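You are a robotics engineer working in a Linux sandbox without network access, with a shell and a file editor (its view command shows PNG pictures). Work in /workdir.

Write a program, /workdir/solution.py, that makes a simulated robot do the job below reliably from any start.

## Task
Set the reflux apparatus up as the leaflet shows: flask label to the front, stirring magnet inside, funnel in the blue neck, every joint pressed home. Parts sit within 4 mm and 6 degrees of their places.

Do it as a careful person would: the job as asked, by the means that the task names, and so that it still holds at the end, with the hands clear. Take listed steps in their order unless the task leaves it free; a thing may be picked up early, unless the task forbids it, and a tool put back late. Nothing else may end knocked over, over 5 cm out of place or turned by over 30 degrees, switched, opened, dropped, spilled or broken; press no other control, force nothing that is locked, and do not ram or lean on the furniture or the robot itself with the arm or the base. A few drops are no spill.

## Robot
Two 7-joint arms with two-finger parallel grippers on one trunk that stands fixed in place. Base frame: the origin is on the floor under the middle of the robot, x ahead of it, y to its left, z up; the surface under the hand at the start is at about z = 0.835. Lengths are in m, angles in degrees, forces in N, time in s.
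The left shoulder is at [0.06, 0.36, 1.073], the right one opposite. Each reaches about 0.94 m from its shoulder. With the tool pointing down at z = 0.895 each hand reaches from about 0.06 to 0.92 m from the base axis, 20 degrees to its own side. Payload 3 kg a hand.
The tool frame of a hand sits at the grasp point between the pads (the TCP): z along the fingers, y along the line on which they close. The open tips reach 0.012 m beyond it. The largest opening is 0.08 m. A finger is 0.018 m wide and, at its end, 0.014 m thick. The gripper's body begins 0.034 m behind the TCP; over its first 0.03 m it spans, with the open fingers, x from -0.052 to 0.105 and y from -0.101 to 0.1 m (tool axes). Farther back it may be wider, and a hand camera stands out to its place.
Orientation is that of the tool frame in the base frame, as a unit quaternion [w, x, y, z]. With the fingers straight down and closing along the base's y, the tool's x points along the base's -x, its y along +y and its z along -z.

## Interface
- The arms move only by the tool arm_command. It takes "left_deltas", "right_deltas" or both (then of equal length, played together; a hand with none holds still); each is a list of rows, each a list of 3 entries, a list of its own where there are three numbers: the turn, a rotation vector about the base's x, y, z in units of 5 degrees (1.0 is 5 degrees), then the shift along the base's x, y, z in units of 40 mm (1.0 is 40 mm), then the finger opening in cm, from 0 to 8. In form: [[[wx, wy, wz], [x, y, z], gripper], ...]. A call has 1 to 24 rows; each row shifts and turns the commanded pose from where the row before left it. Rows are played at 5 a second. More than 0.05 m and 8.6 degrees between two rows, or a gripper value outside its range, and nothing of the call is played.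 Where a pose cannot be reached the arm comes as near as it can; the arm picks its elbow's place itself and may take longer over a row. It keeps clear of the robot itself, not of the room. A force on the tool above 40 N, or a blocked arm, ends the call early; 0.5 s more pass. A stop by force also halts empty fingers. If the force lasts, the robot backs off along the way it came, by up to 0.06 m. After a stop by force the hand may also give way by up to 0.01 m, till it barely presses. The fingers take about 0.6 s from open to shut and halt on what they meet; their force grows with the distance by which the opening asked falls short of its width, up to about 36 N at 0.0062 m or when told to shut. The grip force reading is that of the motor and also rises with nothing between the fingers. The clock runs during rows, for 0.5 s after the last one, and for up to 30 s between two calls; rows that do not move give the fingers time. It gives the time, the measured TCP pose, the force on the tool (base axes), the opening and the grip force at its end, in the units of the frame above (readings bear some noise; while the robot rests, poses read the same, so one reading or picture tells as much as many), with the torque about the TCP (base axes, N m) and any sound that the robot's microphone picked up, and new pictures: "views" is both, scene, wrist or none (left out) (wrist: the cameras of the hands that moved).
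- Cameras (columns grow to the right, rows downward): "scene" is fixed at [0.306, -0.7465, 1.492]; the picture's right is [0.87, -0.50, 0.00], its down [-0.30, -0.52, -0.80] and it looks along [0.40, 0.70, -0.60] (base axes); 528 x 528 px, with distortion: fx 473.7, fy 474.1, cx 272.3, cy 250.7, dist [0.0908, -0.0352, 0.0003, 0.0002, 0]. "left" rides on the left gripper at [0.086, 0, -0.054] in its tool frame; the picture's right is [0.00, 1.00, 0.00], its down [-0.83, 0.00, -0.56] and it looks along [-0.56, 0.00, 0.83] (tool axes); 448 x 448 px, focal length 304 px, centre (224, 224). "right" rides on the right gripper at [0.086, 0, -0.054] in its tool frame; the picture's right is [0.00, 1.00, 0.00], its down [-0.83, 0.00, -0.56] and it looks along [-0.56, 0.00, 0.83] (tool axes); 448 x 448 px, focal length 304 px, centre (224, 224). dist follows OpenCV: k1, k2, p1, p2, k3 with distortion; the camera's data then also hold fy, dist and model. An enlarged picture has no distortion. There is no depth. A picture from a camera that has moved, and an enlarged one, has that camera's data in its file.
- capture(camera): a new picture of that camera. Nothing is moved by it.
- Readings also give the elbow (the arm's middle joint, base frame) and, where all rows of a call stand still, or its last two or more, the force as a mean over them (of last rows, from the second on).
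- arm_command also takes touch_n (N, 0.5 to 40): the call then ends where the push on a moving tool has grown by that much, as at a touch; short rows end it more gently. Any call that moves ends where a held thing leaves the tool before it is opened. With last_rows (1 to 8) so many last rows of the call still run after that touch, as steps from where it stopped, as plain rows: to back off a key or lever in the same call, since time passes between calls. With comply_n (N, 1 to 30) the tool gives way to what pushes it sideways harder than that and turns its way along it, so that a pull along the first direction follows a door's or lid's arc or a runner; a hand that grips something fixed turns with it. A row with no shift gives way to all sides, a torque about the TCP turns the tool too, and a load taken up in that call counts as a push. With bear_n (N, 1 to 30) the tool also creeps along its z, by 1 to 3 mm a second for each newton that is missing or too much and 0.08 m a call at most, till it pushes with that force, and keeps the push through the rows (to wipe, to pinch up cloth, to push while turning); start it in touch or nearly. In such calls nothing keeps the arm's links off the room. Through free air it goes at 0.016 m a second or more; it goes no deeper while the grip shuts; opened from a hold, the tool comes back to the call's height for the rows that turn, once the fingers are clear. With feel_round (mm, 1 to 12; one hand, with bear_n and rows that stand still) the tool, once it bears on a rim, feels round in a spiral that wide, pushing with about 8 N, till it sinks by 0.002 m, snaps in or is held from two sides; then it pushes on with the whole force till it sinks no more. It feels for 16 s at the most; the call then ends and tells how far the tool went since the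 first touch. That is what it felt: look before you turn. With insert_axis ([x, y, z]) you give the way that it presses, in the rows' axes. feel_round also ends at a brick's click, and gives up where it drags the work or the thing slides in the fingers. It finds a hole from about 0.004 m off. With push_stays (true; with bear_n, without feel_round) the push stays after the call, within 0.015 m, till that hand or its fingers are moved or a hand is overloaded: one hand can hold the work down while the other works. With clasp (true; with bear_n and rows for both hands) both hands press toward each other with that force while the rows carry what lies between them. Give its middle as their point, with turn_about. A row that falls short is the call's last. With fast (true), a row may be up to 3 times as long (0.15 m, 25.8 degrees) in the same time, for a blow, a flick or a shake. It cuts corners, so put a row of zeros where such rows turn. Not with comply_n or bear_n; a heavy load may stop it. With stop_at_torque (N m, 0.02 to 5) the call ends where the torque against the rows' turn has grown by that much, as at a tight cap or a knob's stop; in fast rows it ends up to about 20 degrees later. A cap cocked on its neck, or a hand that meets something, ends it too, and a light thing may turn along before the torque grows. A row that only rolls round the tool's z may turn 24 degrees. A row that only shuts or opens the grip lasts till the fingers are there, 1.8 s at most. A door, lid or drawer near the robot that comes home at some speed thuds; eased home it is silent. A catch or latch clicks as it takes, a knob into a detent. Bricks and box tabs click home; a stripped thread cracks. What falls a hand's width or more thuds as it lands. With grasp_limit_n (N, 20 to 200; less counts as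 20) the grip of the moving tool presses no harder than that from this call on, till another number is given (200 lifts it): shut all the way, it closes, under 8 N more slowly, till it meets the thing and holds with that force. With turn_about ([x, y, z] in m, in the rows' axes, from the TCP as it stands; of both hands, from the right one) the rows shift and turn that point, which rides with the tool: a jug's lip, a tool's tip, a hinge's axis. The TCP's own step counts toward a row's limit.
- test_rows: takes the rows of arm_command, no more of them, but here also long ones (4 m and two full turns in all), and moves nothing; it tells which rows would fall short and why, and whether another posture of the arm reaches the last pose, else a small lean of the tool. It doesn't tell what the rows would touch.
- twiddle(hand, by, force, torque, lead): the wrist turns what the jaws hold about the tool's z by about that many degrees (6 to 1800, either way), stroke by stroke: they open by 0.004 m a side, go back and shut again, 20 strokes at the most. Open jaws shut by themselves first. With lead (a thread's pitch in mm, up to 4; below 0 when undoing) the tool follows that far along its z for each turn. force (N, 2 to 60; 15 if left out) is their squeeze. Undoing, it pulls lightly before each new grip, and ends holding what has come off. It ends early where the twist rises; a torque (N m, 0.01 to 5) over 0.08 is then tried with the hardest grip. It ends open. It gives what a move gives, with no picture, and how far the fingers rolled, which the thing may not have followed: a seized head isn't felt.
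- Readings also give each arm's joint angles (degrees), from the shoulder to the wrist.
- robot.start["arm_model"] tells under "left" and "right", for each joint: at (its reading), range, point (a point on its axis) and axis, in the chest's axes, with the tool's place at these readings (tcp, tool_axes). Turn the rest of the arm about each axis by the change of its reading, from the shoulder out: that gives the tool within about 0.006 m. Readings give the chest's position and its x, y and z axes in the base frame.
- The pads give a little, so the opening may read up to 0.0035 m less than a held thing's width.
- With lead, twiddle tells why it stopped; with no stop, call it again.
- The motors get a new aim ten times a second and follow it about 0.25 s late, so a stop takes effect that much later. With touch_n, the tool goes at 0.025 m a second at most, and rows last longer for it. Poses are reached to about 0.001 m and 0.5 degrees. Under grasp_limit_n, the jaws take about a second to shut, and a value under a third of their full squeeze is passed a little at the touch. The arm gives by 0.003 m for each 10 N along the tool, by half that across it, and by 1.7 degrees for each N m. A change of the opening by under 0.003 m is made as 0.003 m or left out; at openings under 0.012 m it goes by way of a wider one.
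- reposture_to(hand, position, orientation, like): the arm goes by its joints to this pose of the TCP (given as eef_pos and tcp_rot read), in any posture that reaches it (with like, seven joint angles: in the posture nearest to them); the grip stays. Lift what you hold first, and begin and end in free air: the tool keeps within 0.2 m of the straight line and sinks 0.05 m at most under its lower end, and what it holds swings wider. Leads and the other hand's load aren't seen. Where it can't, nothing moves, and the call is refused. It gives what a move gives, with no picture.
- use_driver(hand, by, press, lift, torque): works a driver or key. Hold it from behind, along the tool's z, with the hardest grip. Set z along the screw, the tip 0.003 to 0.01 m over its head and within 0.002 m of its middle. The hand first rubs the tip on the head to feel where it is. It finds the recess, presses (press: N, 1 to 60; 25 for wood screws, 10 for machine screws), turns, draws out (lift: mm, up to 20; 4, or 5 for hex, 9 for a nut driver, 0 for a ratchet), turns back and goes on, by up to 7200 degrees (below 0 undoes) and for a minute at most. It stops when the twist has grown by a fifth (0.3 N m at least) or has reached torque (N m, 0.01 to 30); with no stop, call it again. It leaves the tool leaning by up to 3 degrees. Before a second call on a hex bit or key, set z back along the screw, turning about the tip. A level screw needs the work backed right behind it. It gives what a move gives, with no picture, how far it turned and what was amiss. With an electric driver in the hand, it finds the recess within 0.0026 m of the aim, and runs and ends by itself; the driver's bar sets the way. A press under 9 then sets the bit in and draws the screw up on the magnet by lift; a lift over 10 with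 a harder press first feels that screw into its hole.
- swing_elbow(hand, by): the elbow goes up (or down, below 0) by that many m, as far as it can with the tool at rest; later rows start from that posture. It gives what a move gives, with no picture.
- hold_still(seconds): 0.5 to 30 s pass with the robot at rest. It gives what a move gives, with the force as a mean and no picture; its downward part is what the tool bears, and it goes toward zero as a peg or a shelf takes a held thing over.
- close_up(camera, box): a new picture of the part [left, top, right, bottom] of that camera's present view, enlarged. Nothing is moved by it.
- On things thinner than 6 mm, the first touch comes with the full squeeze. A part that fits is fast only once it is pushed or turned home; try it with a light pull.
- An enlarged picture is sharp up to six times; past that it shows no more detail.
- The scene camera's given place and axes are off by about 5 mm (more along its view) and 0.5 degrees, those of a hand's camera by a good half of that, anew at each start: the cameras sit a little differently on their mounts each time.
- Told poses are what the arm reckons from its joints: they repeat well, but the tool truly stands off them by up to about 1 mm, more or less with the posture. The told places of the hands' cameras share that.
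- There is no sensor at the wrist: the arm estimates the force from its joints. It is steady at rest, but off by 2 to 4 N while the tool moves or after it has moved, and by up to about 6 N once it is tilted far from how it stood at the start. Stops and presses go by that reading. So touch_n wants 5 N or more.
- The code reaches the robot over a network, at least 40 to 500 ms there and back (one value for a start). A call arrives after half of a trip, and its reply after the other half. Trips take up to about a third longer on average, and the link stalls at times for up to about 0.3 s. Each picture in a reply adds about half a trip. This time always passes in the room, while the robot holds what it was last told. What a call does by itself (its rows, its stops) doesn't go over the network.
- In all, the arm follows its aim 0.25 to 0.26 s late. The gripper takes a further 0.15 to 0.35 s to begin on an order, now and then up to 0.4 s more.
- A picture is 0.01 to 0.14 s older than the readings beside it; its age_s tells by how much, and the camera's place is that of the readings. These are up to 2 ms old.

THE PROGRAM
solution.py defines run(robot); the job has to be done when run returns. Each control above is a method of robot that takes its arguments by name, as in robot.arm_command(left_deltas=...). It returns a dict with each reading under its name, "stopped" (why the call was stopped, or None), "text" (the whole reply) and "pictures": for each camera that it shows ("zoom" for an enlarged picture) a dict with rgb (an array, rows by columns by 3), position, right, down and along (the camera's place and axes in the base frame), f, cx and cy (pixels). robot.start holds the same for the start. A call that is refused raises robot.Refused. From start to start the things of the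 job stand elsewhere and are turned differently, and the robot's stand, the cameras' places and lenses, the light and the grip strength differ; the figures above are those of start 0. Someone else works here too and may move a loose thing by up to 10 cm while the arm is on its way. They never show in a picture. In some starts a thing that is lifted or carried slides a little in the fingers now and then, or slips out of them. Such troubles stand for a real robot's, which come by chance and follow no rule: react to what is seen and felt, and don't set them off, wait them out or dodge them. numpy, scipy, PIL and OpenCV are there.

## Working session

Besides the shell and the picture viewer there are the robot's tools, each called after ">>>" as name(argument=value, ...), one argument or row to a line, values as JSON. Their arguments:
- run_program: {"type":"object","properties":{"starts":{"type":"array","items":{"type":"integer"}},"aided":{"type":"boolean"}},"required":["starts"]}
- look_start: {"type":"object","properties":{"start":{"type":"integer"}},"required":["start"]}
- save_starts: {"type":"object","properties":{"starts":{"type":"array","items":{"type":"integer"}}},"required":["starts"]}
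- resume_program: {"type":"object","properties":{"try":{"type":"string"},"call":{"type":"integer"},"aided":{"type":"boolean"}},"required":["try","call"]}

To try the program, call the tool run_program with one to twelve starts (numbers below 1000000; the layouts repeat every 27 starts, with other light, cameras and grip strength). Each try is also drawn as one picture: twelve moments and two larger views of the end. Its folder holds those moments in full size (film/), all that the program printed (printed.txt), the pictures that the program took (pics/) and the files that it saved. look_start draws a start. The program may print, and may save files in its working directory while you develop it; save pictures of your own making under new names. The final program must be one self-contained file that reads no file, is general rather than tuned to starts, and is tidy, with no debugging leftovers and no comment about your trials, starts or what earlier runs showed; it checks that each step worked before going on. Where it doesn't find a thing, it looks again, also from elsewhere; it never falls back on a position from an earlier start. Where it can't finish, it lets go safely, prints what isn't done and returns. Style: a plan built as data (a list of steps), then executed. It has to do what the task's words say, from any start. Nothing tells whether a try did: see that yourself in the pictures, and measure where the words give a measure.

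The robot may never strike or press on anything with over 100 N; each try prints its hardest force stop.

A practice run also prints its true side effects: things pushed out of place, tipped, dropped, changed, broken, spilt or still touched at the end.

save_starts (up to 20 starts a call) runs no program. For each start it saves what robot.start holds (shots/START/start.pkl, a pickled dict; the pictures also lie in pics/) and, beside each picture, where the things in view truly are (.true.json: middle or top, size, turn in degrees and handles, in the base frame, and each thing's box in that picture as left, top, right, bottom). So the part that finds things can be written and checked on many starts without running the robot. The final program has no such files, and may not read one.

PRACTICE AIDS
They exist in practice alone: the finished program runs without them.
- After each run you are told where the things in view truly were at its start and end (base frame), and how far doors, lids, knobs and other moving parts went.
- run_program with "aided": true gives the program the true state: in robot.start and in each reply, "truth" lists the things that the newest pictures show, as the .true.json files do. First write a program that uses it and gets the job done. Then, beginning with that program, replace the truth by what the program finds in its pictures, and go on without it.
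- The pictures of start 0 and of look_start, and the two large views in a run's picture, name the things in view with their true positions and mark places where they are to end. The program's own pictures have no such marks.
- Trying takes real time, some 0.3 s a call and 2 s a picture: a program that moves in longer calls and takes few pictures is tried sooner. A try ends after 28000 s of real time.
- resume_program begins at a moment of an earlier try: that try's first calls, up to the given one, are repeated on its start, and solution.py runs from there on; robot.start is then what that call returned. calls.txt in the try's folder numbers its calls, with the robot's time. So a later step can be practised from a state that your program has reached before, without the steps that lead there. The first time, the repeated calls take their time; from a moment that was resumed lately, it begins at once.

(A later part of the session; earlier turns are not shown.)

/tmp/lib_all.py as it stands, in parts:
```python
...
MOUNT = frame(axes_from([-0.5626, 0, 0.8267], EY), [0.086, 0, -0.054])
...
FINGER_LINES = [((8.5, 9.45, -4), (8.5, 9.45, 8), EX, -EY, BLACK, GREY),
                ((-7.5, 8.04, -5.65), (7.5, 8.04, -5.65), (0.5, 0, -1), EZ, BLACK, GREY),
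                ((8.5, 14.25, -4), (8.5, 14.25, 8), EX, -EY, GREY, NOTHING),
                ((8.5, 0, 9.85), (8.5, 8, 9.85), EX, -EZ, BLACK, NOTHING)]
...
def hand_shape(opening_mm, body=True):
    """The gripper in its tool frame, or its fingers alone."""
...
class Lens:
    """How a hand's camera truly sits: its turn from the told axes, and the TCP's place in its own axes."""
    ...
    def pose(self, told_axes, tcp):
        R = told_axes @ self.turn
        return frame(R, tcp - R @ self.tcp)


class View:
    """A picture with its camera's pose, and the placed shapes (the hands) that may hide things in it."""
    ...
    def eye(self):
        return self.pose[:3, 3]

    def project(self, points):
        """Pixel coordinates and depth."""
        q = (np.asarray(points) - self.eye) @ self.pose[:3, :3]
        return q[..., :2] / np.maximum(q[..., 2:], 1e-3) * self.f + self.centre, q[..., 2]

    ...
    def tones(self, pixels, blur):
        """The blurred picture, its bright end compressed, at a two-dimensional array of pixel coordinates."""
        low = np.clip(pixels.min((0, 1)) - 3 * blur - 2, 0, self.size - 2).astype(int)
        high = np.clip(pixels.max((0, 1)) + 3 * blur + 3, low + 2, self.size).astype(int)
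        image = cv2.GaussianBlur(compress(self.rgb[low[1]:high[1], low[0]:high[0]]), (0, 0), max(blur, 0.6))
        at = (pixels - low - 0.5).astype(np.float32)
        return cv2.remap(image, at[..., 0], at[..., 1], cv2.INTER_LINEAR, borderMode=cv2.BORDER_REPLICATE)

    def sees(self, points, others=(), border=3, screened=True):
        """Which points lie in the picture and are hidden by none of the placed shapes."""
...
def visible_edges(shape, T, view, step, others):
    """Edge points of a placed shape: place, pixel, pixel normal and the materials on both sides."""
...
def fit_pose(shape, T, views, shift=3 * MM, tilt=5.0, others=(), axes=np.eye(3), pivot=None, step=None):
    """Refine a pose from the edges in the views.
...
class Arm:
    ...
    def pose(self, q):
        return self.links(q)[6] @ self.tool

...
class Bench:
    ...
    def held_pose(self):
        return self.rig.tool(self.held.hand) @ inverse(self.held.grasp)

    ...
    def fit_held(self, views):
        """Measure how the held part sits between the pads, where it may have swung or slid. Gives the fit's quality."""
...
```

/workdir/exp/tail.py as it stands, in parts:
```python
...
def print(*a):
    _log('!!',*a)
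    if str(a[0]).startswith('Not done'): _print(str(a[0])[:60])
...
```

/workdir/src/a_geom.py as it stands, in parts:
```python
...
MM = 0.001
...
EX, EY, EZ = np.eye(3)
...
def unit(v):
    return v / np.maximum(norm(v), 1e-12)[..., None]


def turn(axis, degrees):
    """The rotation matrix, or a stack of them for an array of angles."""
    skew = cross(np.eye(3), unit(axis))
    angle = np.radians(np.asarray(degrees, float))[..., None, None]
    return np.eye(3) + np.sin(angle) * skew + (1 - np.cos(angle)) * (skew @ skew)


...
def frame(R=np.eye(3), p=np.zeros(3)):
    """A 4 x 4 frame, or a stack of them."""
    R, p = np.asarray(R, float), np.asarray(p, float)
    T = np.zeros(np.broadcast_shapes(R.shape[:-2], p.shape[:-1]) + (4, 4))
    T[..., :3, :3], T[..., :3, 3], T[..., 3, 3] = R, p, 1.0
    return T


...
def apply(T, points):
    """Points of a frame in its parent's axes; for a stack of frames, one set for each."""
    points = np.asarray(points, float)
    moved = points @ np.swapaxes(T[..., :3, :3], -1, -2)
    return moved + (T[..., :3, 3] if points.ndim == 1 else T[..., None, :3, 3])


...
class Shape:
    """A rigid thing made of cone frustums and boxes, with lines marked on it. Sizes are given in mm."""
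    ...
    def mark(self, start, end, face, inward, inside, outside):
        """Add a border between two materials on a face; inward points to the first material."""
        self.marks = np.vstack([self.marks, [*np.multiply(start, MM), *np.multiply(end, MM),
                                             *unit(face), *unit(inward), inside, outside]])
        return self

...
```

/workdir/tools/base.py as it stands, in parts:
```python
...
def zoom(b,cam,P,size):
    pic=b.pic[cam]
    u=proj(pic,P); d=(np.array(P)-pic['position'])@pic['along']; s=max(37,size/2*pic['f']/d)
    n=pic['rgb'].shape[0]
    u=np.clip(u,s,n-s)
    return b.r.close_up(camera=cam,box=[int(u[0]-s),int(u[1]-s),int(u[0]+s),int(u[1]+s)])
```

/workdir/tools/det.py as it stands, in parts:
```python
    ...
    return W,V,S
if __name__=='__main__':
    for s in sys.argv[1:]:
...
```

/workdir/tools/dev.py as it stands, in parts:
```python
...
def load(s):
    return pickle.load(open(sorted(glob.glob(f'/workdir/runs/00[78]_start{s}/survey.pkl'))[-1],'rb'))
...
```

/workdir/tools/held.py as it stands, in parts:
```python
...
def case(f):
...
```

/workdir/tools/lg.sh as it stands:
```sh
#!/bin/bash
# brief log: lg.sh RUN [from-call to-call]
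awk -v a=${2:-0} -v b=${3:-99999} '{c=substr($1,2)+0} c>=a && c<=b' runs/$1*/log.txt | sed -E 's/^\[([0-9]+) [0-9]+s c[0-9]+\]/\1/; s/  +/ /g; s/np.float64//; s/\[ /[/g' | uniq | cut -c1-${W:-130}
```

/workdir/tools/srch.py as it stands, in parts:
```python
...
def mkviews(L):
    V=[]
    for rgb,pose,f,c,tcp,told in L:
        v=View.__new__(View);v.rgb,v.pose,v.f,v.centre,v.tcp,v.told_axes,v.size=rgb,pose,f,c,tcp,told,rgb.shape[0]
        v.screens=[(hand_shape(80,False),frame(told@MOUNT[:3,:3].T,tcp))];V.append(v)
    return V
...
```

```bash
cd /workdir && grep -n "def compress" -A4 src/*.py; sed -n 284,312p src/d_find.py; cat tools/srch.py | head -16; cat > /tmp/sl.py <<'EOF'
exec(open('/workdir/tools/held.py').read())
import glob
def feats(T,views):
    out=[]
    for v in views:
        c=unit(v.eye-apply(T,9*MM*EZ))@T[:3,2]
        if abs(c)<0.3: continue
        sp=turn(EZ,np.arange(0,360,10))@EX
        pts=apply(T,(sp*np.array([8.6,5.9])[:,None,None]+(c>0)*18.4*EZ)*MM)
        seen=v.sees(pts[0])&v.sees(pts[1])
        if seen.sum()<12: continue
        px=v.project(pts)[0];t=v.tones(px,0.6)
        red=seen&(t[0,:,0]>1.3*t[0,:,1])
        if red.sum()<12: continue
        d=abs(np.log((t[1,:,0]+1)/(t[0,:,0]+1)))[red]
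        out.append('%s%.2f/%.2f(%.1f,%d)'%('N' if c>0 else 'W',np.median(d),np.percentile(d,75),abs(c),red.sum()))
    return out
if __name__=='__main__':
  for f in sorted(glob.glob('/workdir/runs/0[34][378]_*/dump/*sleeve*')):
    b,views,tr=case(f);b.fit_held(views);print(f[14:].replace('dump/','')[:16],*feats(b.held_pose(),views))
EOF
OMP_NUM_THREADS=1 python3 -W ignore /tmp/sl.py
```

```text
src/c_fit.py:63:def compress(rgb):
src/c_fit.py-64-    return np.sqrt((np.asarray(rgb, np.float32) + 8) / 263)
src/c_fit.py-65-
src/c_fit.py-66-
src/c_fit.py-67-def changed_share(before, after):
                poses = frame(turns[:, None], anchor - points @ np.swapaxes(turns, 1, 2))
                drops = level * (poses[..., 2, 3] + feet[:, None] - room[2] - ground_height(anchor - room))
                poses = shifted(poses, -drops[..., None] * EZ)[abs(drops) < 0.015]
                found += self.best_of(part.shape, shifted(poses[:, None], asides).reshape(-1, 4, 4), anchor)
        return distinct(part, [self.climb(part, T, level) for T, _ in distinct(part, found, 6 * MM)[:6]], 5 * MM)

    def part(self, name, last=None):
        """The best fit of a part, with its merit. Unless a level pose is sure, all others are tried too."""
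        part, best, witnesses = PARTS[name], (Fit(np.eye(4)), 0.0), []
        yielding = () if last is None else set(PARTS) - {"block"}
        for level in (True, False):
            guesses = self.guesses(name, level, last)
            for T in [T for T, score in guesses[:4] if score > guesses[0][1] - 0.2]:
                views = [t.view for t in self.near(apply(T, part.shape.middle), 10)[:7]]
                for start in variants(name, T):
                    fit = fit_part(name, start, views, self.world, 3 * MM)
                    if (rest := at_rest(name, fit.pose, self.world)) is not None:
                        rested = fit_resting(name, rest, views, self.world, 1.5 * MM)
                        fit = better(rested, [fit], 0.2 if name == "magnet" else 0.04)
                    colours = self.score(part.shape, fit.pose[None])[0]
                    merit = 0.5 * (fit.quality + colours) * ramp(colours, 0, 0.12) - self.world.misfit(name, fit.pose, yielding)
                    if merit > best[1]:
                        best, witnesses = (fit, merit), views
            if best[1] > 0.64:
                break
        if witnesses:
            return best_roll(name, best[0], witnesses, self.world,
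                             lambda start: refit(name, start, witnesses, self.world, 1.5 * MM)), best[1]
        return best
# srch.py [-only name] RUN[:call] ... replay a search
__name__='x'
exec(open('/workdir/tools/det.py').read())
import json
def mkviews(L):
    V=[]
    for rgb,pose,f,c,tcp,told in L:
        v=View.__new__(View);v.rgb,v.pose,v.f,v.centre,v.tcp,v.told_axes,v.size=rgb,pose,f,c,tcp,told,rgb.shape[0]
        v.screens=[(hand_shape(80,False),frame(told@MOUNT[:3,:3].T,tcp))];V.append(v)
    return V
def mkworld(poses): return World({n:(PARTS[n].shape if n in PARTS else FURNITURE.get(n,LEAFLET),T) for n,T in poses.items()})
def sload(c):
    run,_,call=c.partition(':');run=run.replace('s','_start');d=pickle.load(open('/workdir/runs/%s/search_%s.pkl'%(run,call or 39),'rb'))
    s=int(run.split('start')[1])%27;tr=d.get('truth')
    if not tr:
        tr=truths(load(s)) if s<12 else {t['name']:t for f in glob.glob('/workdir/shots/%d/pics/*.true.json'%s) for t in (lambda j:j['things'] if isinstance(j,dict) else j)(json.load(open(f)))}
037_start42/0507 N0.02/0.02(0.7,17)
037_start43/0521 N0.02/0.03(0.7,27) N0.02/0.11(0.5,26)
037_start43/0529 N0.02/0.10(0.5,24)
037_start43/0537 N0.03/0.09(0.5,24)
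037_start43/0549 N0.03/0.14(0.5,24)
037_start43/0558 N0.02/0.12(0.5,24)
037_start43/0566 N0.01/0.02(0.8,21)
037_start43/0574 N0.01/0.02(0.8,27) N0.01/0.02(0.7,26)
037_start44/0755
037_start45/0502 N0.02/0.03(0.8,22)
037_start46/0591 N0.00/0.01(0.7,19) N0.02/0.04(0.5,29)
037_start47/0466 N0.03/0.04(0.6,21) N0.02/0.02(0.6,29)
037_start48/0425 N0.01/0.03(0.5,21) N0.02/0.03(0.5,21)
037_start51/0435 N0.02/0.04(0.3,22) N0.01/0.01(0.6,24)
037_start52/0490 N0.02/0.02(0.7,20) N0.01/0.02(0.8,22)
037_start53/0444 N0.02/0.03(0.5,27) N0.01/0.06(0.8,27)
038_start54/0480
038_start55/0548 N0.01/0.04(0.3,17) N0.01/0.01(0.6,26)
038_start56/0573 N0.02/0.08(0.5,21) N0.01/0.02(0.7,25)
038_start57/0559 N0.03/0.04(0.7,21) N0.02/0.03(0.7,17)
038_start59/0575
038_start60/0642 N0.02/0.04(0.5,13) N0.01/0.02(0.7,12)
038_start62/0449 N0.01/0.02(0.5,24)
038_start63/0443 N0.02/0.04(0.6,21)
038_start64/0594
038_start65/0447 N0.01/0.02(0.6,17) N0.01/0.02(0.5,26)
043_start66/0502 N0.02/0.03(0.6,19) N0.01/0.02(0.3,20)
043_start67/0536 N0.01/0.04(0.7,19) N0.02/0.04(0.5,26)
043_start68/0464 N0.12/0.15(0.7,29) N0.25/0.27(0.7,31)
043_start68/0490 N0.13/0.16(0.7,28) N0.26/0.28(0.8,30)
043_start68/0521 N0.24/0.27(0.8,32) N0.26/0.28(0.8,31)
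043_start68/0557 N0.11/0.15(0.8,30) N0.16/0.25(0.8,32)
043_start68/0566 N0.16/0.22(0.8,30) N0.12/0.17(0.8,26)
043_start68/0575 N0.08/0.13(0.8,28) N0.15/0.19(0.8,29)
043_start68/0600 N0.10/0.13(0.8,28) N0.17/0.24(0.8,29)
043_start68/0608 N0.19/0.23(0.8,28) N0.10/0.14(0.8,27)
043_start68/0633 N0.12/0.13(0.6,29) N0.25/0.28(0.8,30)
043_start68/0641 N0.25/0.27(0.7,31) N0.14/0.20(0.8,28)
043_start68/0664 N0.00/0.02(0.8,36) N0.00/0.00(0.8,36)
043_start68/0699 N0.00/0.01(0.7,36) N0.00/0.01(0.8,36)
043_start68/0707 N0.00/0.01(0.7,36) N0.00/0.01(0.7,36)
043_start69/0519 N0.01/0.02(0.3,21) N0.02/0.04(0.3,19)
043_start72/0427 N0.02/0.03(0.6,20)
043_start74/0490 N0.01/0.02(0.6,24) N0.01/0.02(0.6,19)
043_start75/0419 N0.02/0.02(0.7,14) N0.02/0.05(0.7,15)
043_start76/0422
043_start77/0539 N0.01/0.03(0.6,23) N0.01/0.02(0.3,22)
```

```bash
cd /workdir && cat > /tmp/sl2.py <<'EOF'
exec(open('/workdir/tools/srch.py').read().split("def sload")[0])
import glob
def feats(T,views):
    out=[]
    for v in views:
        c=unit(v.eye-apply(T,9*MM*EZ))@T[:3,2]
        sp=turn(EZ,np.arange(0,360,10))@EX
        pts=apply(T,(sp*np.array([8.6,5.9])[:,None,None]+(c>0)*18.4*EZ)*MM)
        seen=v.sees(pts[0])&v.sees(pts[1])
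        if abs(c)<0.25 or seen.sum()<12: continue
        px,dep=v.project(pts);t=v.tones(px,0.6)
        red=seen&(t[0,:,0]>1.2*t[0,:,1])
        if red.sum()<12: continue
        d=abs(np.log((t[1,:,0])/(t[0,:,0])))[red]
        out.append('%s%.2f(%.1f,%.1f)'%('N' if c>0 else 'W',np.median(d),abs(c),v.f/dep.mean()*MM))
    return out
for r in sorted(glob.glob('/workdir/runs/0[34][378]_start*')):
    cks=sorted(glob.glob(r+'/ck_*.pkl'),key=lambda f:int(f.split('_')[-1][:-4]))
    if len(cks)<2 or not os.path.exists(r+'/search_39.pkl'): continue
    T=pickle.load(open(cks[1],'rb'))['poses'].get('sleeve')
    if T is None: continue
    if abs(T[2,2])<0.9 or r[-1] in '05': print(r[14:],'z%.1f'%T[2,2],*feats(T,mkviews(pickle.load(open(r+'/search_39.pkl','rb'))['views'])))
d=pickle.load(open('/workdir/runs/043_start68/search_436.pkl','rb'));T=pickle.load(open('/workdir/runs/043_start68/sub_436.pkl','rb'))['poses']['sleeve'];print(feats(T,mkviews(d['views'])))
EOF
OMP_NUM_THREADS=1 python3 -W ignore /tmp/sl2.py; grep "search sleeve" runs/043_start68/log.txt
```

```text
037_start45 z1.0 N0.03(1.0,1.0) N0.04(0.5,0.5) N0.01(0.7,0.7) N0.02(0.9,0.9) N0.02(0.4,0.5)
037_start50 z1.0 N0.04(0.8,0.9) N0.04(0.8,0.9) N0.04(0.7,0.7) N0.03(1.0,1.0) N0.02(1.0,1.1) N0.02(0.7,0.7) N0.02(1.0,1.1) N0.01(0.4,0.4) N0.02(0.5,0.5)
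038_start55 z1.0 N0.02(0.8,0.9) N0.01(0.9,0.9) N0.03(0.7,0.7) N0.04(0.9,1.0) N0.02(1.0,1.1) N0.03(0.7,0.7) N0.02(1.0,1.1) N0.02(0.4,0.4) N0.03(0.5,0.5)
038_start60 z1.0 N0.03(0.9,0.9) N0.03(0.5,0.6) N0.04(0.8,0.8) N0.01(0.9,1.2) N0.02(0.9,0.9) N0.02(0.4,0.5)
038_start65 z1.0 N0.03(0.8,0.9) N0.03(0.9,0.9) N0.01(0.7,0.7) N0.02(1.0,1.1) N0.02(1.0,1.1) N0.03(0.7,0.7) N0.01(0.9,1.0) N0.02(0.4,0.4) N0.02(0.6,0.6)
043_start68 z0.0 N0.05(0.4,0.8) N0.07(0.5,0.8)
043_start70 z1.0 N0.02(0.9,0.9) N0.05(0.8,0.9) N0.05(0.6,0.6) N0.03(0.9,0.9) N0.03(1.0,1.2) N0.03(0.8,0.8) N0.02(0.5,0.5)
043_start75 z1.0 N0.01(0.9,1.0) N0.03(0.5,0.5) N0.02(0.7,0.7) N0.03(0.9,0.9) N0.03(0.4,0.5)
['N0.10(0.5,1.0)']
[39 50s c54]   search sleeve 14 q0.70 m0.74 [ 671.5 -383.8  847.3] [-0.98  0.2   0.02] -13 err[-2  0  2]
[436 683s c209]   search sleeve 3 q0.65 m0.65 [ 673.5 -392.9  847.7] [-0.84 -0.51  0.16] 107 err[-2  0  3]
[764 1262s c247]   search sleeve 3 q0.70 m0.64 [608.8 141.9 845.6] [ 0.53 -0.85  0.  ] 32 err[0 0 1]
```

```bash
cd /workdir && W=140 tools/lg.sh 043_start71 395 860 | grep -v "refit\| gw "
```

```text
400 sunk tip-seat [-0.4 -0.1 38.1] 0.2d w27.9
402 inserted tip-seat [0.3 0.6 1.8] 0.3d
411 HEARD snap
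412 pressed [1] locked 1 set() tip-seat [0.8 0.8 0.3] 0.7d
415 STEP dial thermometer into the block's well
415 take dial left tilt2 cost0.93 key(True, 111, 0) open47
439 held dial q0.08 tip [0. 0. 0.] 0.0d w10.4 err[-17 -15 13]
439 put_down dial [644.9 115.9 859.5]
444 !! Trouble the dial has slipped out of the fingers
459 search dial 3 q0.72 m0.48 [638.6 92.6 883.2] [0. -0. -1.] -12 err[1 0 1]
459 take dial left tilt90 cost0.25 key(True, 99, 0) open24
476 held dial q0.09 tip [0. 0. 0.] 0.0d w2.5 err[0 1 0]
476 put_down dial [707.6 214.4 859.5]
500 search dial 3 q0.77 m0.64 [660.5 210.2 852.4] [-1. 0. -0.03] 131 err[0 -1 0]
500 take dial left tilt2 cost0.39 key(False, 33, 0) open52
513 held dial q0.89 tip [0.3 0.1 2.8] 1.9d w30.2 err[0 0 2]
533 host block q0.91 [0.92 0.86 0.94 0.88] [1. 3. 5.7] 0.4d
534 held dial q0.54 tip [3.7 0.3 2.6] 3.9d w30.2 err[0 0 2]
544 host block q0.76 [0.93 0.8 0.72 0.67] [-0. 0. -0.] 0.0d
545 held dial q0.62 tip [-0.4 0.3 0.9] 1.2d w30.2 err[0 -1 4]
546 lined left tilt89 cost0.01 keyNone open52
553 sunk tip-seat [0.8 0.5 35.4] 0.1d w30.2
555 inserted tip-seat [0.3 -0.3 1.2] 0.3d
559 STEP stirring magnet into the flask
559 take magnet right tilt0 cost1.05 key(False, 17, 0) open30
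574 !! Trouble the magnet is not where it was
588 search magnet 3 q0.50 m0.36 [628.2 -378.1 872.9] [-0.12 0.13 0.98] 28 err[0 -4 5]
602 search magnet 6 q0.73 m0.43 [627.4 -375.6 867.3] [0.41 -0.87 0.28] 77 err[-1 -2 -1]
602 take sleeve right tilt0 cost0.39 key(False, 45, 0) open40
613 put_down sleeve [610.6 189.4 840.3]
645 search sleeve 3 q0.76 m0.60 [608.5 189.7 846.9] [0.24 -0.06 0.97] 149 err[-2 1 3]
645 nudge condenser right 1.97 17 149.4mm 15.0d
660 STOP arm_command stopped in row 4 ( on the tool passed its limit at 40 N (the readings are from after the stop) {'right': [-0.2, -0.8, -
673 search condenser 3 q0.79 m0.69 [679.4 -253.2 852.2] [-0. 1. -0.] -180 err[-2 3 4]
673 nudge condenser right 1.97 15 129.4mm 15.0d
684 STOP arm_command stopped in row 3 ( on the tool passed its limit at 40 N (the readings are from after the stop) {'right': [-0.3, -1.6, 0
697 search condenser 3 q0.76 m0.60 [679.7 -138.4 851.9] [0.02 1. -0. ] 179 err[-1 3 4]
697 take condenser left tilt16 cost1.52 key(False, 30, (75.0)) open50
716 !! Replan the plan no longer fits
716 nudge condenser right 0.18 4 20.0mm 15.0d
736 STOP arm_command stopped in row 3 ( TOUCH {'right': [0.1, 0.2, 0.4]}
749 search condenser 3 q0.81 m0.59 [680.4 -136.8 851.7] [0.01 1. -0. ] 179 err[0 2 4]
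749 take condenser left tilt1 cost1.81 key(False, 81, (75.0)) open50
768 !! Replan the plan no longer fits
768 nudge condenser right 0.17 4 20.0mm 15.0d
788 STOP arm_command stopped in row 3 ( on the tool passed its limit at 40 N (the readings are from after the stop) {'right': [0.2, -1.6, -0
801 search condenser 3 q0.80 m0.52 [681.9 -133.8 852.2] [0.03 1. -0. ] 178 err[0 2 4]
801 take condenser left tilt1 cost2.72 key(False, 81, (75.0)) open50
820 !! Replan the plan no longer fits
820 nudge condenser right 0.37 10 47.3mm 60.0d
857 search condenser 3 q0.77 m0.42 [690.7 -131.6 852.8] [-0.04 1. 0. ] -178 err[-1 2 2]
857 nudge condenser right 0.58 12 16.1mm 90.0d
```

```bash
cd /workdir && W=140 tools/lg.sh 043_start71 0 400 | grep -v "refit\| gw " | head -60; cat > /tmp/rz.py <<'EOF'
import pickle,glob,numpy as np
from scipy.spatial.transform import Rotation as R
np.set_printoptions(precision=2,suppress=True,linewidth=200)
for r in sorted(glob.glob('/workdir/runs/0[34][378]_start*')):
    cks=sorted(glob.glob(r+'/ck_*.pkl'),key=lambda f:int(f.split('_')[-1][:-4]))
    if len(cks)<2: continue
    c=pickle.load(open(cks[1],'rb'))
    print(r[14:],(c['poses']['racks'][:3,3]*1e3).round(1),[(np.degrees(R.from_matrix(l[0]).as_rotvec()),np.array(l[1])*1e3) for l in c['lenses'].values()])
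EOF
python3 /tmp/rz.py | sed 's/array//g' | cut -c1-170
```

```text
0 STEP find the parts
39 search block 14 q0.65 m0.65 [775.8 -47. 863.8] [-0. 0. 1.] -33 err[-1 0 0] yaw+0
39 search flask 14 q0.72 m0.36 [679.4 163.3 883.8] [0.99 -0.1 -0.03] 84 err[0 -1 0]
39 search drying tube 14 q0.65 m0.61 [781.5 -396.8 852.2] [-0.07 -1. -0. ] -94 err[0 -1 5]
39 search thermometer 14 q0.80 m0.66 [775.6 300.9 925.8] [0.02 0.02 1. ] -121 err[0 0 1]
39 search bung 14 q0.66 m0.55 [611. 53. 845.5] [0.77 -0.58 0.26] -151 err[0 -1 0]
39 search stopper 14 q0.75 m0.69 [652.4 -9.8 849. ] [-0.86 -0.43 0.28] 58 err[0 1 4]
39 search sleeve 14 q0.74 m0.63 [617.4 -319.4 876.8] [-0.01 0.01 1. ] -48 err[0 0 5]
39 search condenser 14 q0.86 m0.79 [680. -273.6 853.9] [-0. 1. -0.] 180 err[0 0 6]
39 search funnel 14 q0.56 m0.42 [733.5 -210. 923.2] [-0.01 0. 1. ] -180 err[0 0 6] yaw+0
39 search adaptor 14 q0.93 m0.77 [827.8 -356.6 850.5] [-0.95 0.31 0. ] -17 err[1 -1 6]
39 search dial 14 q0.79 m0.65 [709. 359.3 852.5] [0.89 -0.45 -0.04] -27 
39 search magnet 14 q0.74 m0.57 [614.5 -401. 873.1] [0.43 -0.9 -0. ] 25 err[0 0 5]
55 host block q0.60 [0.54 0.85 0.39] [-0.1 0.1 0.7] 0.1d
55 search block 3 q0.60 m0.60 [773.5 -44.4 866.6] [-0. 0. 1.] -33 err[-4 3 3] yaw+0
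75 search flask 3 q0.69 m0.35 [679.1 163.4 884.3] [0.99 -0.1 -0.04] 84 err[0 -1 0]
88 search thermometer 3 q0.73 m0.63 [776. 301. 926.] [0.01 0.01 1. ] -1 err[0 0 1]
101 search bung 3 q0.66 m0.54 [611. 53.2 845.8] [0.77 -0.59 0.25] -160 err[0 -1 1]
124 search dial 3 q0.79 m0.64 [709.1 358.9 853.1] [0.89 -0.46 -0.03] 53 err[-1 -1 1]
195 search funnel 14 q0.53 m0.38 [733.8 -210.2 922.6] [-0.01 0. 1. ] -180 err[1 0 6] yaw+0
196 STEP set the heating block up
196 goal [735.6 9.4 840.3] ['stopper']
196 take stopper left tilt17 cost0.39 key(False, 124, 0) open43
216 held stopper q0.83 tip [0.8 0.3 -1.4] 0.4d w22.4 err[0 0 0]
216 put_down stopper [610.6 371.9 851.4]
240 search stopper 3 q0.77 m0.63 [612.5 389.9 847.9] [0. 1. 0.] -4 err[0 0 1]
240 drag left 2.19 78.7mm 112.0d
258 drag right 1.91 41.0mm 41.2d
272 !! Replan the plan no longer fits
272 drag right 1.89 40.7mm 41.2d
286 STEP flask into the block, label to the front
286 take flask left tilt23 cost0.57 key(False, 162, (75.0)) open40
310 held flask q0.46 tip [-0.9 1.3 5.9] 2.8d w19.8 err[-1 0 2]
310 put_down flask [660.6 164.4 840.3]
333 search flask 3 q0.65 m0.33 [666.7 166. 902.4] [-0. -0. 1.] 120 err[0 0 0] yaw-0
333 take flask left tilt0 cost0.12 key(False, 0, (135.0)) open50
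344 held flask q0.60 tip [-3.1 -5.1 -0.7] 2.6d w27.9 err[-2 -3 -1] yaw-1
363 host block q0.58 [0.36 0.78] [-2.8 -3.7 -2.3] 0.0d
364 held flask q0.46 tip [-2.4 0.1 1.4] 1.9d w27.9 err[0 -2 0] yaw-3
377 host block q0.67 [0.64 0.7 ] [1.7 -0. -3.7] 0.3d
378 held flask q0.56 tip [-0.4 3. -0.5] 1.9d w27.9 err[0 -1 -1] yaw-2
391 host block q0.74 [0.74 0.74] [0.1 0.2 0.1] 0.0d
392 held flask q0.54 tip [0. -1.1 -0.5] 1.1d w27.9 err[0 -1 -1] yaw-1
393 lined left tilt1 cost0.01 keyNone open50
400 sunk tip-seat [-0.4 -0.1 38.1] 0.2d w27.9
037_start42 [ 624.7 -439.7  835.7] [(([ 0.13, -0.21,  0.35]), ([ 2.27, 43.53, 90.77])), (([ 0.09, -0.04, -0.08]), ([-0.3 , 40.22, 95.36]))]
037_start43 [ 625.2 -339.6  835.6] [(([-0.36, -0.27, -0.22]), ([ 0.07, 41.37, 92.23])), (([ 0.19, -0.36,  0.21]), ([-2.47, 38.21, 91.06]))]
037_start44 [ 625.3 -290.8  835.6] [(([ 0.2 , -0.18,  0.26]), ([  4.81,  38.8 , 100.9 ])), (([-0.02, -0.36, -0.21]), ([ 0.99, 40.01, 93.77]))]
037_start45 [ 574.2 -489.4  834.5] [(([ 0.15, -0.02, -0.58]), ([-1.97, 40.57, 87.84])), (([-0.04, -0.13,  0.18]), ([-1.81, 37.14, 96.48]))]
037_start46 [ 625.1 -290.1  835.3] [(([ 0.29, -0.07, -0.32]), ([ 1.38, 39.25, 95.72])), (([ 0.09, -0.2 ,  0.29]), ([-2.02, 40.87, 94.83]))]
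037_start47 [ 625.7 -439.7  835.9] [(([ 0.03, -0.09, -0.14]), ([-0.01, 40.21, 96.14])), (([-0.16, -0.17,  0.12]), ([ 2.07, 39.89, 94.74]))]
037_start48 [ 575.3 -490.1  835.5] [(([ 0.24, -0.21,  0.25]), ([-0.03, 40.2 , 89.58])), (([0.  , 0.06, 0.16]), ([-1.74, 42.82, 98.66]))]
037_start49 [ 625.3 -289.6  835. ] [(([-0.02, -0.17, -0.07]), ([ 0.58, 41.08, 89.5 ])), (([ 0.09, -0.04,  0.21]), ([ 0.48, 40.76, 88.96]))]
037_start50 [ 624.8 -290.3  835.5] [(([-0.12, -0.04,  0.31]), ([  0.69,  39.2 , 100.9 ])), (([ 0.01,  0.07, -0.07]), ([ 1.6 , 38.4 , 97.92]))]
037_start51 [ 624.5 -289.4  834.8] [(([-0.  ,  0.21, -0.29]), ([ 2.78, 44.09, 87.47])), (([-0.32,  0.15, -0.24]), ([ 0.17, 39.72, 93.84]))]
037_start52 [ 624.2 -440.3  834.8] [(([-0.02, -0.28, -0.07]), ([-0.2 , 40.9 , 89.47])), (([-0.08,  0.27, -0.33]), ([-0.84, 38.75, 93.39]))]
037_start53 [ 625.  -339.9  835. ] [(([ 0.39, -0.2 , -0.15]), ([-1.05, 42.26, 95.44])), (([-0.19, -0.41, -0.13]), ([ 2.75, 40.11, 88.92]))]
038_start54 [ 624.5 -289.9  835.4] [(([ 0.08, -0.15, -0.21]), ([ 2.13, 40.19, 92.23])), (([0.47, 0.1 , 0.02]), ([-0.39, 40.39, 94.01]))]
038_start55 [ 625.2 -340.5  836.3] [(([-0.06, -0.09,  0.17]), ([ 0.29, 43.21, 90.29])), (([-0.03, -0.04,  0.04]), ([-0.44, 38.94, 99.77]))]
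038_start56 [ 625.7 -439.2  835.2] [(([0.17, 0.01, 0.16]), ([ 0.22, 40.97, 91.07])), (([0.15, 0.03, 0.33]), ([ 0.46, 43.27, 98.72]))]
038_start57 [ 676.1 -339.5  835.6] [(([ 0.22, -0.1 ,  0.13]), ([-1.21, 37.53, 94.62])), (([-0.18, -0.07,  0.3 ]), ([-1.47, 37.42, 88.32]))]
038_start58 [ 625.  -389.8  835.7] [(([-0.07,  0.29,  0.14]), ([-1.21, 36.95, 94.97])), (([ 0.24, -0.27, -0.03]), ([-0.5 , 38.89, 93.33]))]
038_start59 [ 625.  -289.7  834.7] [(([0.36, 0.29, 0.04]), ([-2.5 , 41.15, 92.48])), (([ 0.35,  0.23, -0.28]), ([ 0.43, 38.47, 95.85]))]
038_start60 [ 624.6 -440.4  835.1] [(([ 0.1 ,  0.22, -0.16]), ([-2.64, 40.64, 89.1 ])), (([ 0.18,  0.27, -0.08]), ([-1.09, 39.93, 91.98]))]
038_start61 [ 625.5 -290.2  835.6] [(([-0.33, -0.01, -0.09]), ([ 0.54, 39.83, 97.67])), (([ 0.17, -0.09,  0.07]), ([-6.21, 41.03, 99.17]))]
038_start62 [ 675.4 -289.9  835.4] [(([0.2 , 0.27, 0.23]), ([-1.05, 41.48, 94.18])), (([-0.22,  0.17,  0.02]), ([-0.37, 40.16, 88.84]))]
038_start63 [ 625.9 -340.   835.3] [(([ 0.17, -0.24, -0.18]), ([-1.06, 41.66, 87.77])), (([-0.29,  0.25,  0.07]), ([ 0.84, 42.73, 96.28]))]
038_start64 [ 625.7 -339.7  835.4] [(([-0.19,  0.23,  0.09]), ([-0.78, 41.83, 91.36])), (([-0.1 ,  0.24,  0.04]), ([ 3.46, 41.19, 89.74]))]
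038_start65 [ 625.9 -289.8  835.4] [(([ 0.3 , -0.13,  0.08]), ([ 1.21, 38.42, 92.25])), (([0.01, 0.01, 0.09]), ([-2.52, 42.2 , 97.77]))]
043_start66 [ 625.3 -439.8  835.4] [(([ 0.34, -0.15,  0.03]), ([-1.73, 39.3 , 90.78])), (([ 0.12,  0.3 , -0.12]), ([-0.75, 39.76, 96.23]))]
043_start67 [ 625.  -290.2  835.9] [(([ 0.08, -0.27,  0.04]), ([ 2.79, 37.28, 99.36])), (([ 0.08, -0.13,  0.06]), ([ 0.51, 42.9 , 94.71]))]
043_start68 [ 624.4 -340.   835.6] [(([-0.26, -0.12, -0.09]), ([-0.45, 40.79, 95.65])), (([-0.14, -0.12, -0.  ]), ([-1.34, 41.62, 92.34]))]
043_start69 [ 624.7 -439.9  834.6] [(([-0.16,  0.03,  0.08]), ([ 1.78, 41.55, 94.05])), (([-0.09, -0.12,  0.18]), ([ 2.9 , 42.14, 88.49]))]
043_start70 [ 625.1 -340.1  836.5] [(([0.06, 0.15, 0.44]), ([ 0.15, 43.98, 96.63])), (([-0.04, -0.03,  0.  ]), ([-0.01, 39.95, 87.75]))]
043_start71 [ 625.6 -290.6  840.3] [(([-0.  ,  0.  ,  0.26]), ([ 1.25, 38.18, 95.7 ])), (([ 0.31,  0.14, -0.37]), ([ 0.25, 42.1 , 89.08]))]
043_start72 [ 575.6 -489.6  834.6] [(([0.05, 0.31, 0.17]), ([-2.84, 41.61, 94.28])), (([-0.01, -0.04,  0.09]), ([-0.21, 37.94, 93.76]))]
043_start73 [ 625.2 -290.   835.7] [(([ 0.02,  0.19, -0.12]), ([ 1.69, 40.43, 90.79])), (([ 0.27, -0.07,  0.05]), ([-1.55, 39.87, 92.31]))]
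043_start74 [ 625.5 -440.1  835.4] [(([-0.04,  0.07, -0.04]), ([-0.58, 42.37, 91.05])), (([-0.21, -0.26,  0.08]), ([-1.66, 39.93, 94.56]))]
043_start75 [ 576.3 -491.1  835.1] [(([-0.43, -0.14,  0.16]), ([-1.27, 41.2 , 94.46])), (([ 0.21, -0.09,  0.18]), ([-1.88, 40.18, 95.3 ]))]
043_start76 [ 624.6 -290.7  835.7] [(([ 0.17, -0.23, -0.16]), ([-3.41, 39.61, 94.53])), (([ 0.15, -0.08, -0.08]), ([-0.22, 43.95, 93.3 ]))]
043_start77 [ 625.  -290.4  835.5] [(([ 0.49, -0.17,  0.05]), ([ 1.59, 39.6 , 93.18])), (([0.19, 0.1 , 0.18]), ([ 1.36, 41.77, 94.97]))]
```

```bash
cd /workdir && sed -n 1,15p src/c_fit.py; sed -n 205,275p src/c_fit.py; sed -n 198,224p src/b_parts.py; ls runs/043_start71/pics | head -50 | tr '\n' ' '; ls tools exp | tr '\n' ' '
```

```text
# ---------------------------------------------------------------- pictures and pose fitting

class Lens:
    """How a hand's camera truly sits: its turn from the told axes, and the TCP's place in its own axes."""

    def __init__(self, turn=np.eye(3), tcp=inverse(MOUNT)[:3, 3]):
        self.turn, self.tcp = turn, tcp

    def pose(self, told_axes, tcp):
        R = told_axes @ self.turn
        return frame(R, tcp - R @ self.tcp)


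        by_view = [support[edges.view_of == k].mean() if (edges.view_of == k).sum() >= 8 else np.nan
                   for k in range(len(views))]
        result = Fit(T, support.mean(), by_view, np.sqrt(np.linalg.eigvalsh(np.linalg.inv(normal)[:3, :3])[-1]))
    return result


# ---------------------------------------------------------------- camera calibration

def find_tcp(views, close_ups, opening):
    """The TCP's place in a camera's axes, from the lines that show on the fingers."""
    lines, half = Shape(), opening / MM / 2
    for side, (start, end, face, inward, *materials) in itertools.product((1, -1), FINGER_LINES):
        lines.mark(*(np.add(point, (0, half, 0)) * (1, side, 1) for point in (start, end)), face,
                   np.multiply(inward, (1, side, 1)), *materials)
    lines.bounds = -np.array([9, half + 10, 8]) * MM, np.array([9, half + 10, 8]) * MM
    told = np.mean([(view.tcp - view.told_eye) @ view.told_axes for view in views], 0)
    views, close_ups = [[copy.copy(view) for view in group] for group in (views[:3], close_ups)]
    for view in views + close_ups:
        view.pose, view.screens = np.eye(4), []
    fits = []
    for start in (told, Lens().tcp, *(Lens().tcp + 3 * MM * np.vstack([np.eye(3), -np.eye(3)]))):
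        T = fit_pose(lines, frame(MOUNT[:3, :3].T, start), views + close_ups, 1.8 * MM, 0.2,
                     pivot=np.zeros(3), step=0.5 * MM).pose
        fits.append(fit_pose(lines, T, close_ups, 0.6 * MM, 0.2, pivot=np.zeros(3), step=0.5 * MM))
    return max(fits, key=lambda fit: fit.quality).pose[:3, 3]


def matched_rays(views):
    """Rays (camera axes) of the features that two views share, with the numbers of the views."""
    sift, features, matches = cv2.SIFT_create(2000, contrastThreshold=0.01, enable_precise_upscale=True), [], []
    for view in views:
        mask = np.full((view.size,) * 2, 255, np.uint8)
        mask[290:, :130] = mask[290:, 318:] = 0
        points, marks = sift.detectAndCompute((compress(view.rgb).mean(2) * 250).astype(np.uint8), mask)
        small = [k for k, point in enumerate(points) if point.size < 12]
        features.append((view.rays(np.reshape([points[k].pt for k in small], (-1, 2)) + 0.5),
                         marks[small] if small else None))
    for i, j in itertools.combinations(range(len(views)), 2):
        if min(len(features[i][0]), len(features[j][0])) < 10:
            continue
        pairs = [(a.queryIdx, a.trainIdx) for a, b in cv2.BFMatcher().knnMatch(features[i][1], features[j][1], k=2)
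                 if a.distance < 0.8 * b.distance]
        a, b = (features[k][0][column] for k, column in zip((i, j), np.reshape(pairs, (-1, 2)).astype(int).T))
        normal, base = cross(a, b), views[j].eye - views[i].eye
        reach = np.array([dot(cross(base, ray), normal) / (dot(normal, normal) + 1e-12) for ray in (b, a)])
        good = (abs(unit(normal) @ base) < 0.012) & (reach > 0.15).all(0) & (reach < 0.9).all(0)
        matches += [(i, j, u @ views[i].pose[:3, :3], v @ views[j].pose[:3, :3], r)
                    for u, v, r in zip(a[good], b[good], np.hypot(*reach)[good])]
    return [np.array(column) for column in zip(*matches)]


def find_turns(views, lenses):
    """The turn of each hand's camera that makes the rays to common features meet; views: (hand, view)."""
    hands = np.array([HANDS.index(hand) for hand, _ in views])
    told, tcps = (np.array([getattr(view, key) for _, view in views]) for key in ("told_axes", "tcp"))
    offsets = np.array([lenses[hand].tcp for hand, _ in views])
    i, j, a, b, reach = matched_rays([view for _, view in views])

    def misses(x, scale):
        R = told @ Rotation.from_rotvec(x[:6].reshape(2, 3)[hands] * 1e-3).as_matrix()
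        eyes = tcps - (R @ offsets[..., None])[..., 0] + (hands[:, None] - 0.5) * x[6:] * MM
        normal = unit(cross((R[i] @ a[..., None])[..., 0], (R[j] @ b[..., None])[..., 0]))
        miss = dot(normal, eyes[j] - eyes[i]) / reach * 304 / scale
        return np.r_[np.sign(miss) * np.sqrt(np.log1p(miss * miss)) * scale / 0.4, x[:6] / 5, x[6:]]

    x = np.zeros(9)
    for scale in (3, 1, 0.5):
        x = least_squares(misses, x, args=(scale,)).x
    return dict(zip(HANDS, Rotation.from_rotvec(x[:6].reshape(2, 3) * 1e-3).as_matrix()))
PAD, TIP = 3 * MM, 12 * MM
BETWEEN_PADS = np.array([(x, 0, z) for x in (-8, -4, 0, 4, 8) for z in (-5, -1, 3, 7, 11)]) * MM
PALM = [((-21, -101, -50), (21, 101, -34)), ((-26, -101, -70), (26, 101, -50)), ((-32, -101, -104), (32, 101, -70)),
        ((-52, -18, -84), (-20, 18, -47)), ((28, -8, -108), (72, 8, -76)), ((-26, -92, -155), (26, 92, -112))]
CAMERA_BOX = ((73, -14, -86), (113, 14, -49))
FINGER = [((-8.7, 0, -6), (8.7, 14.4, 11)), ((-6, 0, 11), (6, 14, 12)), ((-10, 0, -34), (10, 14.4, -6)),
          ((-10.5, 14.4, -34), (10.5, 26.5, -21))]
FINGER_LINES = [((8.5, 9.45, -4), (8.5, 9.45, 8), EX, -EY, BLACK, GREY),
                ((-7.5, 8.04, -5.65), (7.5, 8.04, -5.65), (0.5, 0, -1), EZ, BLACK, GREY),
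                ((8.5, 14.25, -4), (8.5, 14.25, 8), EX, -EY, GREY, NOTHING),
                ((8.5, 0, 9.85), (8.5, 8, 9.85), EX, -EZ, BLACK, NOTHING)]


@functools.cache
def hand_shape(opening_mm, body=True):
    """The gripper in its tool frame, or its fingers alone."""
    shape = Shape()
    for (low, high), side in itertools.product(FINGER, (1, -1)):
        shape.box(np.add(low, (0, opening_mm / 2, 0)) * (1, side, 1),
                  np.add(high, (0, opening_mm / 2, 0)) * (1, side, 1), NOTHING)
    for side in (1, -1):
        shape.box((-10, 0, -19), (10, -10 * side, 0), NOTHING, turn(EX, 35 * side), (0, side * (opening_mm / 2 + 15.7), -5.5))
    if body:
        for low, high in [*PALM, CAMERA_BOX]:
            shape.box(low, high, NOTHING)
        shape.lathe([(-240, -104, 46, 46, NOTHING)])
    return shape
000_left.json 000_left.png 000_right.json 000_right.png 000_scene.json 000_scene.png 004_right.json 004_right.png 006_right.json 006_right.png 007_zoom.json 007_zoom.png 008_zoom.json 008_zoom.png 011_right.json 011_right.png 012_zoom.json 012_zoom.png 013_zoom.json 013_zoom.png 016_right.json 016_right.png 019_right.json 019_right.png 021_right.json 021_right.png 024_right.json 024_right.png 026_right.json 026_right.png 030_left.json 030_left.png 033_left.json 033_left.png 034_zoom.json 034_zoom.png 035_zoom.json 035_zoom.png 038_left.json 038_left.png 039_zoom.json 039_zoom.png 040_zoom.json 040_zoom.png 043_left.json 043_left.png 045_left.json 045_left.png 048_left.json 048_left.png exp: common.py e1.py e2.py gt0.py pop.py tail.py tail_survey.py x.py x0.py x1.py x2.py xb.py  tools: base.py build.py cal.py cal12.pkl ck.py dbg.py det.py dev.py dry.py ed.py exp.py gt.py gt0.pkl gt1.pkl gt10.pkl gt11.pkl gt2.pkl gt3.pkl gt4.pkl gt5.pkl gt6.pkl gt7.pkl gt8.pkl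 gt9.pkl held.py hug.py lg.sh mont.py ov.py par.sh picks.py plan.py sm.sh srch.py tab.py 
```

```bash
cd /workdir && cat > /tmp/cal.py <<'EOF'
exec(open('/workdir/tools/dev.py').read())
import json,glob,sys
def pic(f):
    j=json.load(open(f[:-4]+'.json'));j['rgb']=cv2.imread(f)[...,::-1].copy();return j
def survey(run):
    d=pickle.load(open('/workdir/runs/%s/search_39.pkl'%run,'rb'));fs=sorted(glob.glob('/workdir/runs/%s/pics/*.png'%run))[3:]
    wide=[f for f in fs if 'zoom' not in f][:14];zoom=[f for f in fs if 'zoom' in f][:8]
    views=[('right' if 'right' in f else 'left',View(pic(f),t[4])) for f,t in zip(wide,d['views'])]
    for h,v in views: v.screens=[(hand_shape(80,False),frame(v.told_axes@MOUNT[:3,:3].T,v.tcp))]
    return views,{'right':[View(pic(f)) for f in zoom[:4]],'left':[View(pic(f)) for f in zoom[4:]]}
def finger_lines(opening):
    lines, half = Shape(), opening / MM / 2
    for side, (start, end, face, inward, *materials) in itertools.product((1, -1), FINGER_LINES):
        lines.mark(*(np.add(point, (0, half, 0)) * (1, side, 1) for point in (start, end)), face,
                   np.multiply(inward, (1, side, 1)), *materials)
    lines.bounds = -np.array([9, half + 10, 8]) * MM, np.array([9, half + 10, 8]) * MM
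    return lines
if __name__=='__main__':
    views,cu=survey('043_start71');lines=finger_lines(0.0799);ims=[]
    for hand in ('right','left'):
        vs=[v for h,v in views if h==hand]
        told = np.mean([(view.tcp - view.told_eye) @ view.told_axes for view in vs], 0);print('told',told*1e3,Lens().tcp*1e3)
        vs, c = [[copy.copy(view) for view in group] for group in (vs[:3], cu[hand])]
        for view in vs + c: view.pose, view.screens = np.eye(4), []
        fits=[]
        for start in (told, Lens().tcp, *(Lens().tcp + 3 * MM * np.vstack([np.eye(3), -np.eye(3)]))):
            T = fit_pose(lines, frame(MOUNT[:3, :3].T, start), vs + c, 1.8 * MM, 0.2, pivot=np.zeros(3), step=0.5 * MM).pose
            f=fit_pose(lines, T, c, 0.6 * MM, 0.2, pivot=np.zeros(3), step=0.5 * MM);print(hand,(f.pose[:3,3]*1e3).round(1),round(f.quality,2),np.round(f.by_view,2));fits.append(f)
        T=max(fits,key=lambda f:f.quality).pose
        for v in c:
            im=v.rgb.copy()
            for q in visible_edges(lines,T,v,0.0005,())[1]: cv2.circle(im,(int((q[0]-.5)*16),int((q[1]-.5)*16)),14,(255,0,255),-1,cv2.LINE_AA,4)
            ims.append(cv2.resize(im,(310,310),interpolation=cv2.INTER_AREA))
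    cv2.imwrite('/tmp/m.png',np.vstack([np.hstack(ims[:4]),np.hstack(ims[4:])])[...,::-1])
EOF
OMP_NUM_THREADS=1 python3 -W ignore /tmp/cal.py
```

```text
told [-0.142 41.417 93.594] [-0.    40.717 93.028]
right [ 0.2 42.2 88.8] 0.38 [0.27 0.39 0.43 0.44]
right [ 0.2 42.2 88.8] 0.38 [0.27 0.4  0.43 0.43]
right [ 0.1 41.5 89.9] 0.34 [0.24 0.33 0.41 0.39]
right [ 0.1 41.5 89.9] 0.34 [0.24 0.33 0.41 0.39]
right [ 2.4 43.1 94. ] 0.31 [0.27 0.32 0.25 0.38]
right [ 0.1 41.5 89.9] 0.34 [0.24 0.33 0.41 0.39]
right [ 0.1 41.5 89.9] 0.34 [0.24 0.33 0.41 0.39]
right [ 0.1 41.5 89.9] 0.34 [0.24 0.33 0.41 0.39]
told [ 0.096 40.572 93.081] [-0.    40.717 93.028]
left [ 1.2 38.1 95.6] 0.85 [0.79 0.83 0.88 0.93]
left [ 1.2 38.1 95.6] 0.85 [0.79 0.83 0.88 0.93]
left [ 1.2 38.1 95.6] 0.85 [0.79 0.83 0.88 0.93]
left [ 1.2 38.1 95.6] 0.85 [0.79 0.83 0.88 0.93]
left [ 1.2 38.1 95.6] 0.85 [0.79 0.83 0.88 0.93]
left [ 1.2 38.1 95.6] 0.85 [0.79 0.83 0.88 0.93]
left [ 1.2 38.1 95.6] 0.85 [0.79 0.83 0.88 0.93]
left [ 1.2 38.1 95.6] 0.85 [0.79 0.83 0.88 0.93]
```

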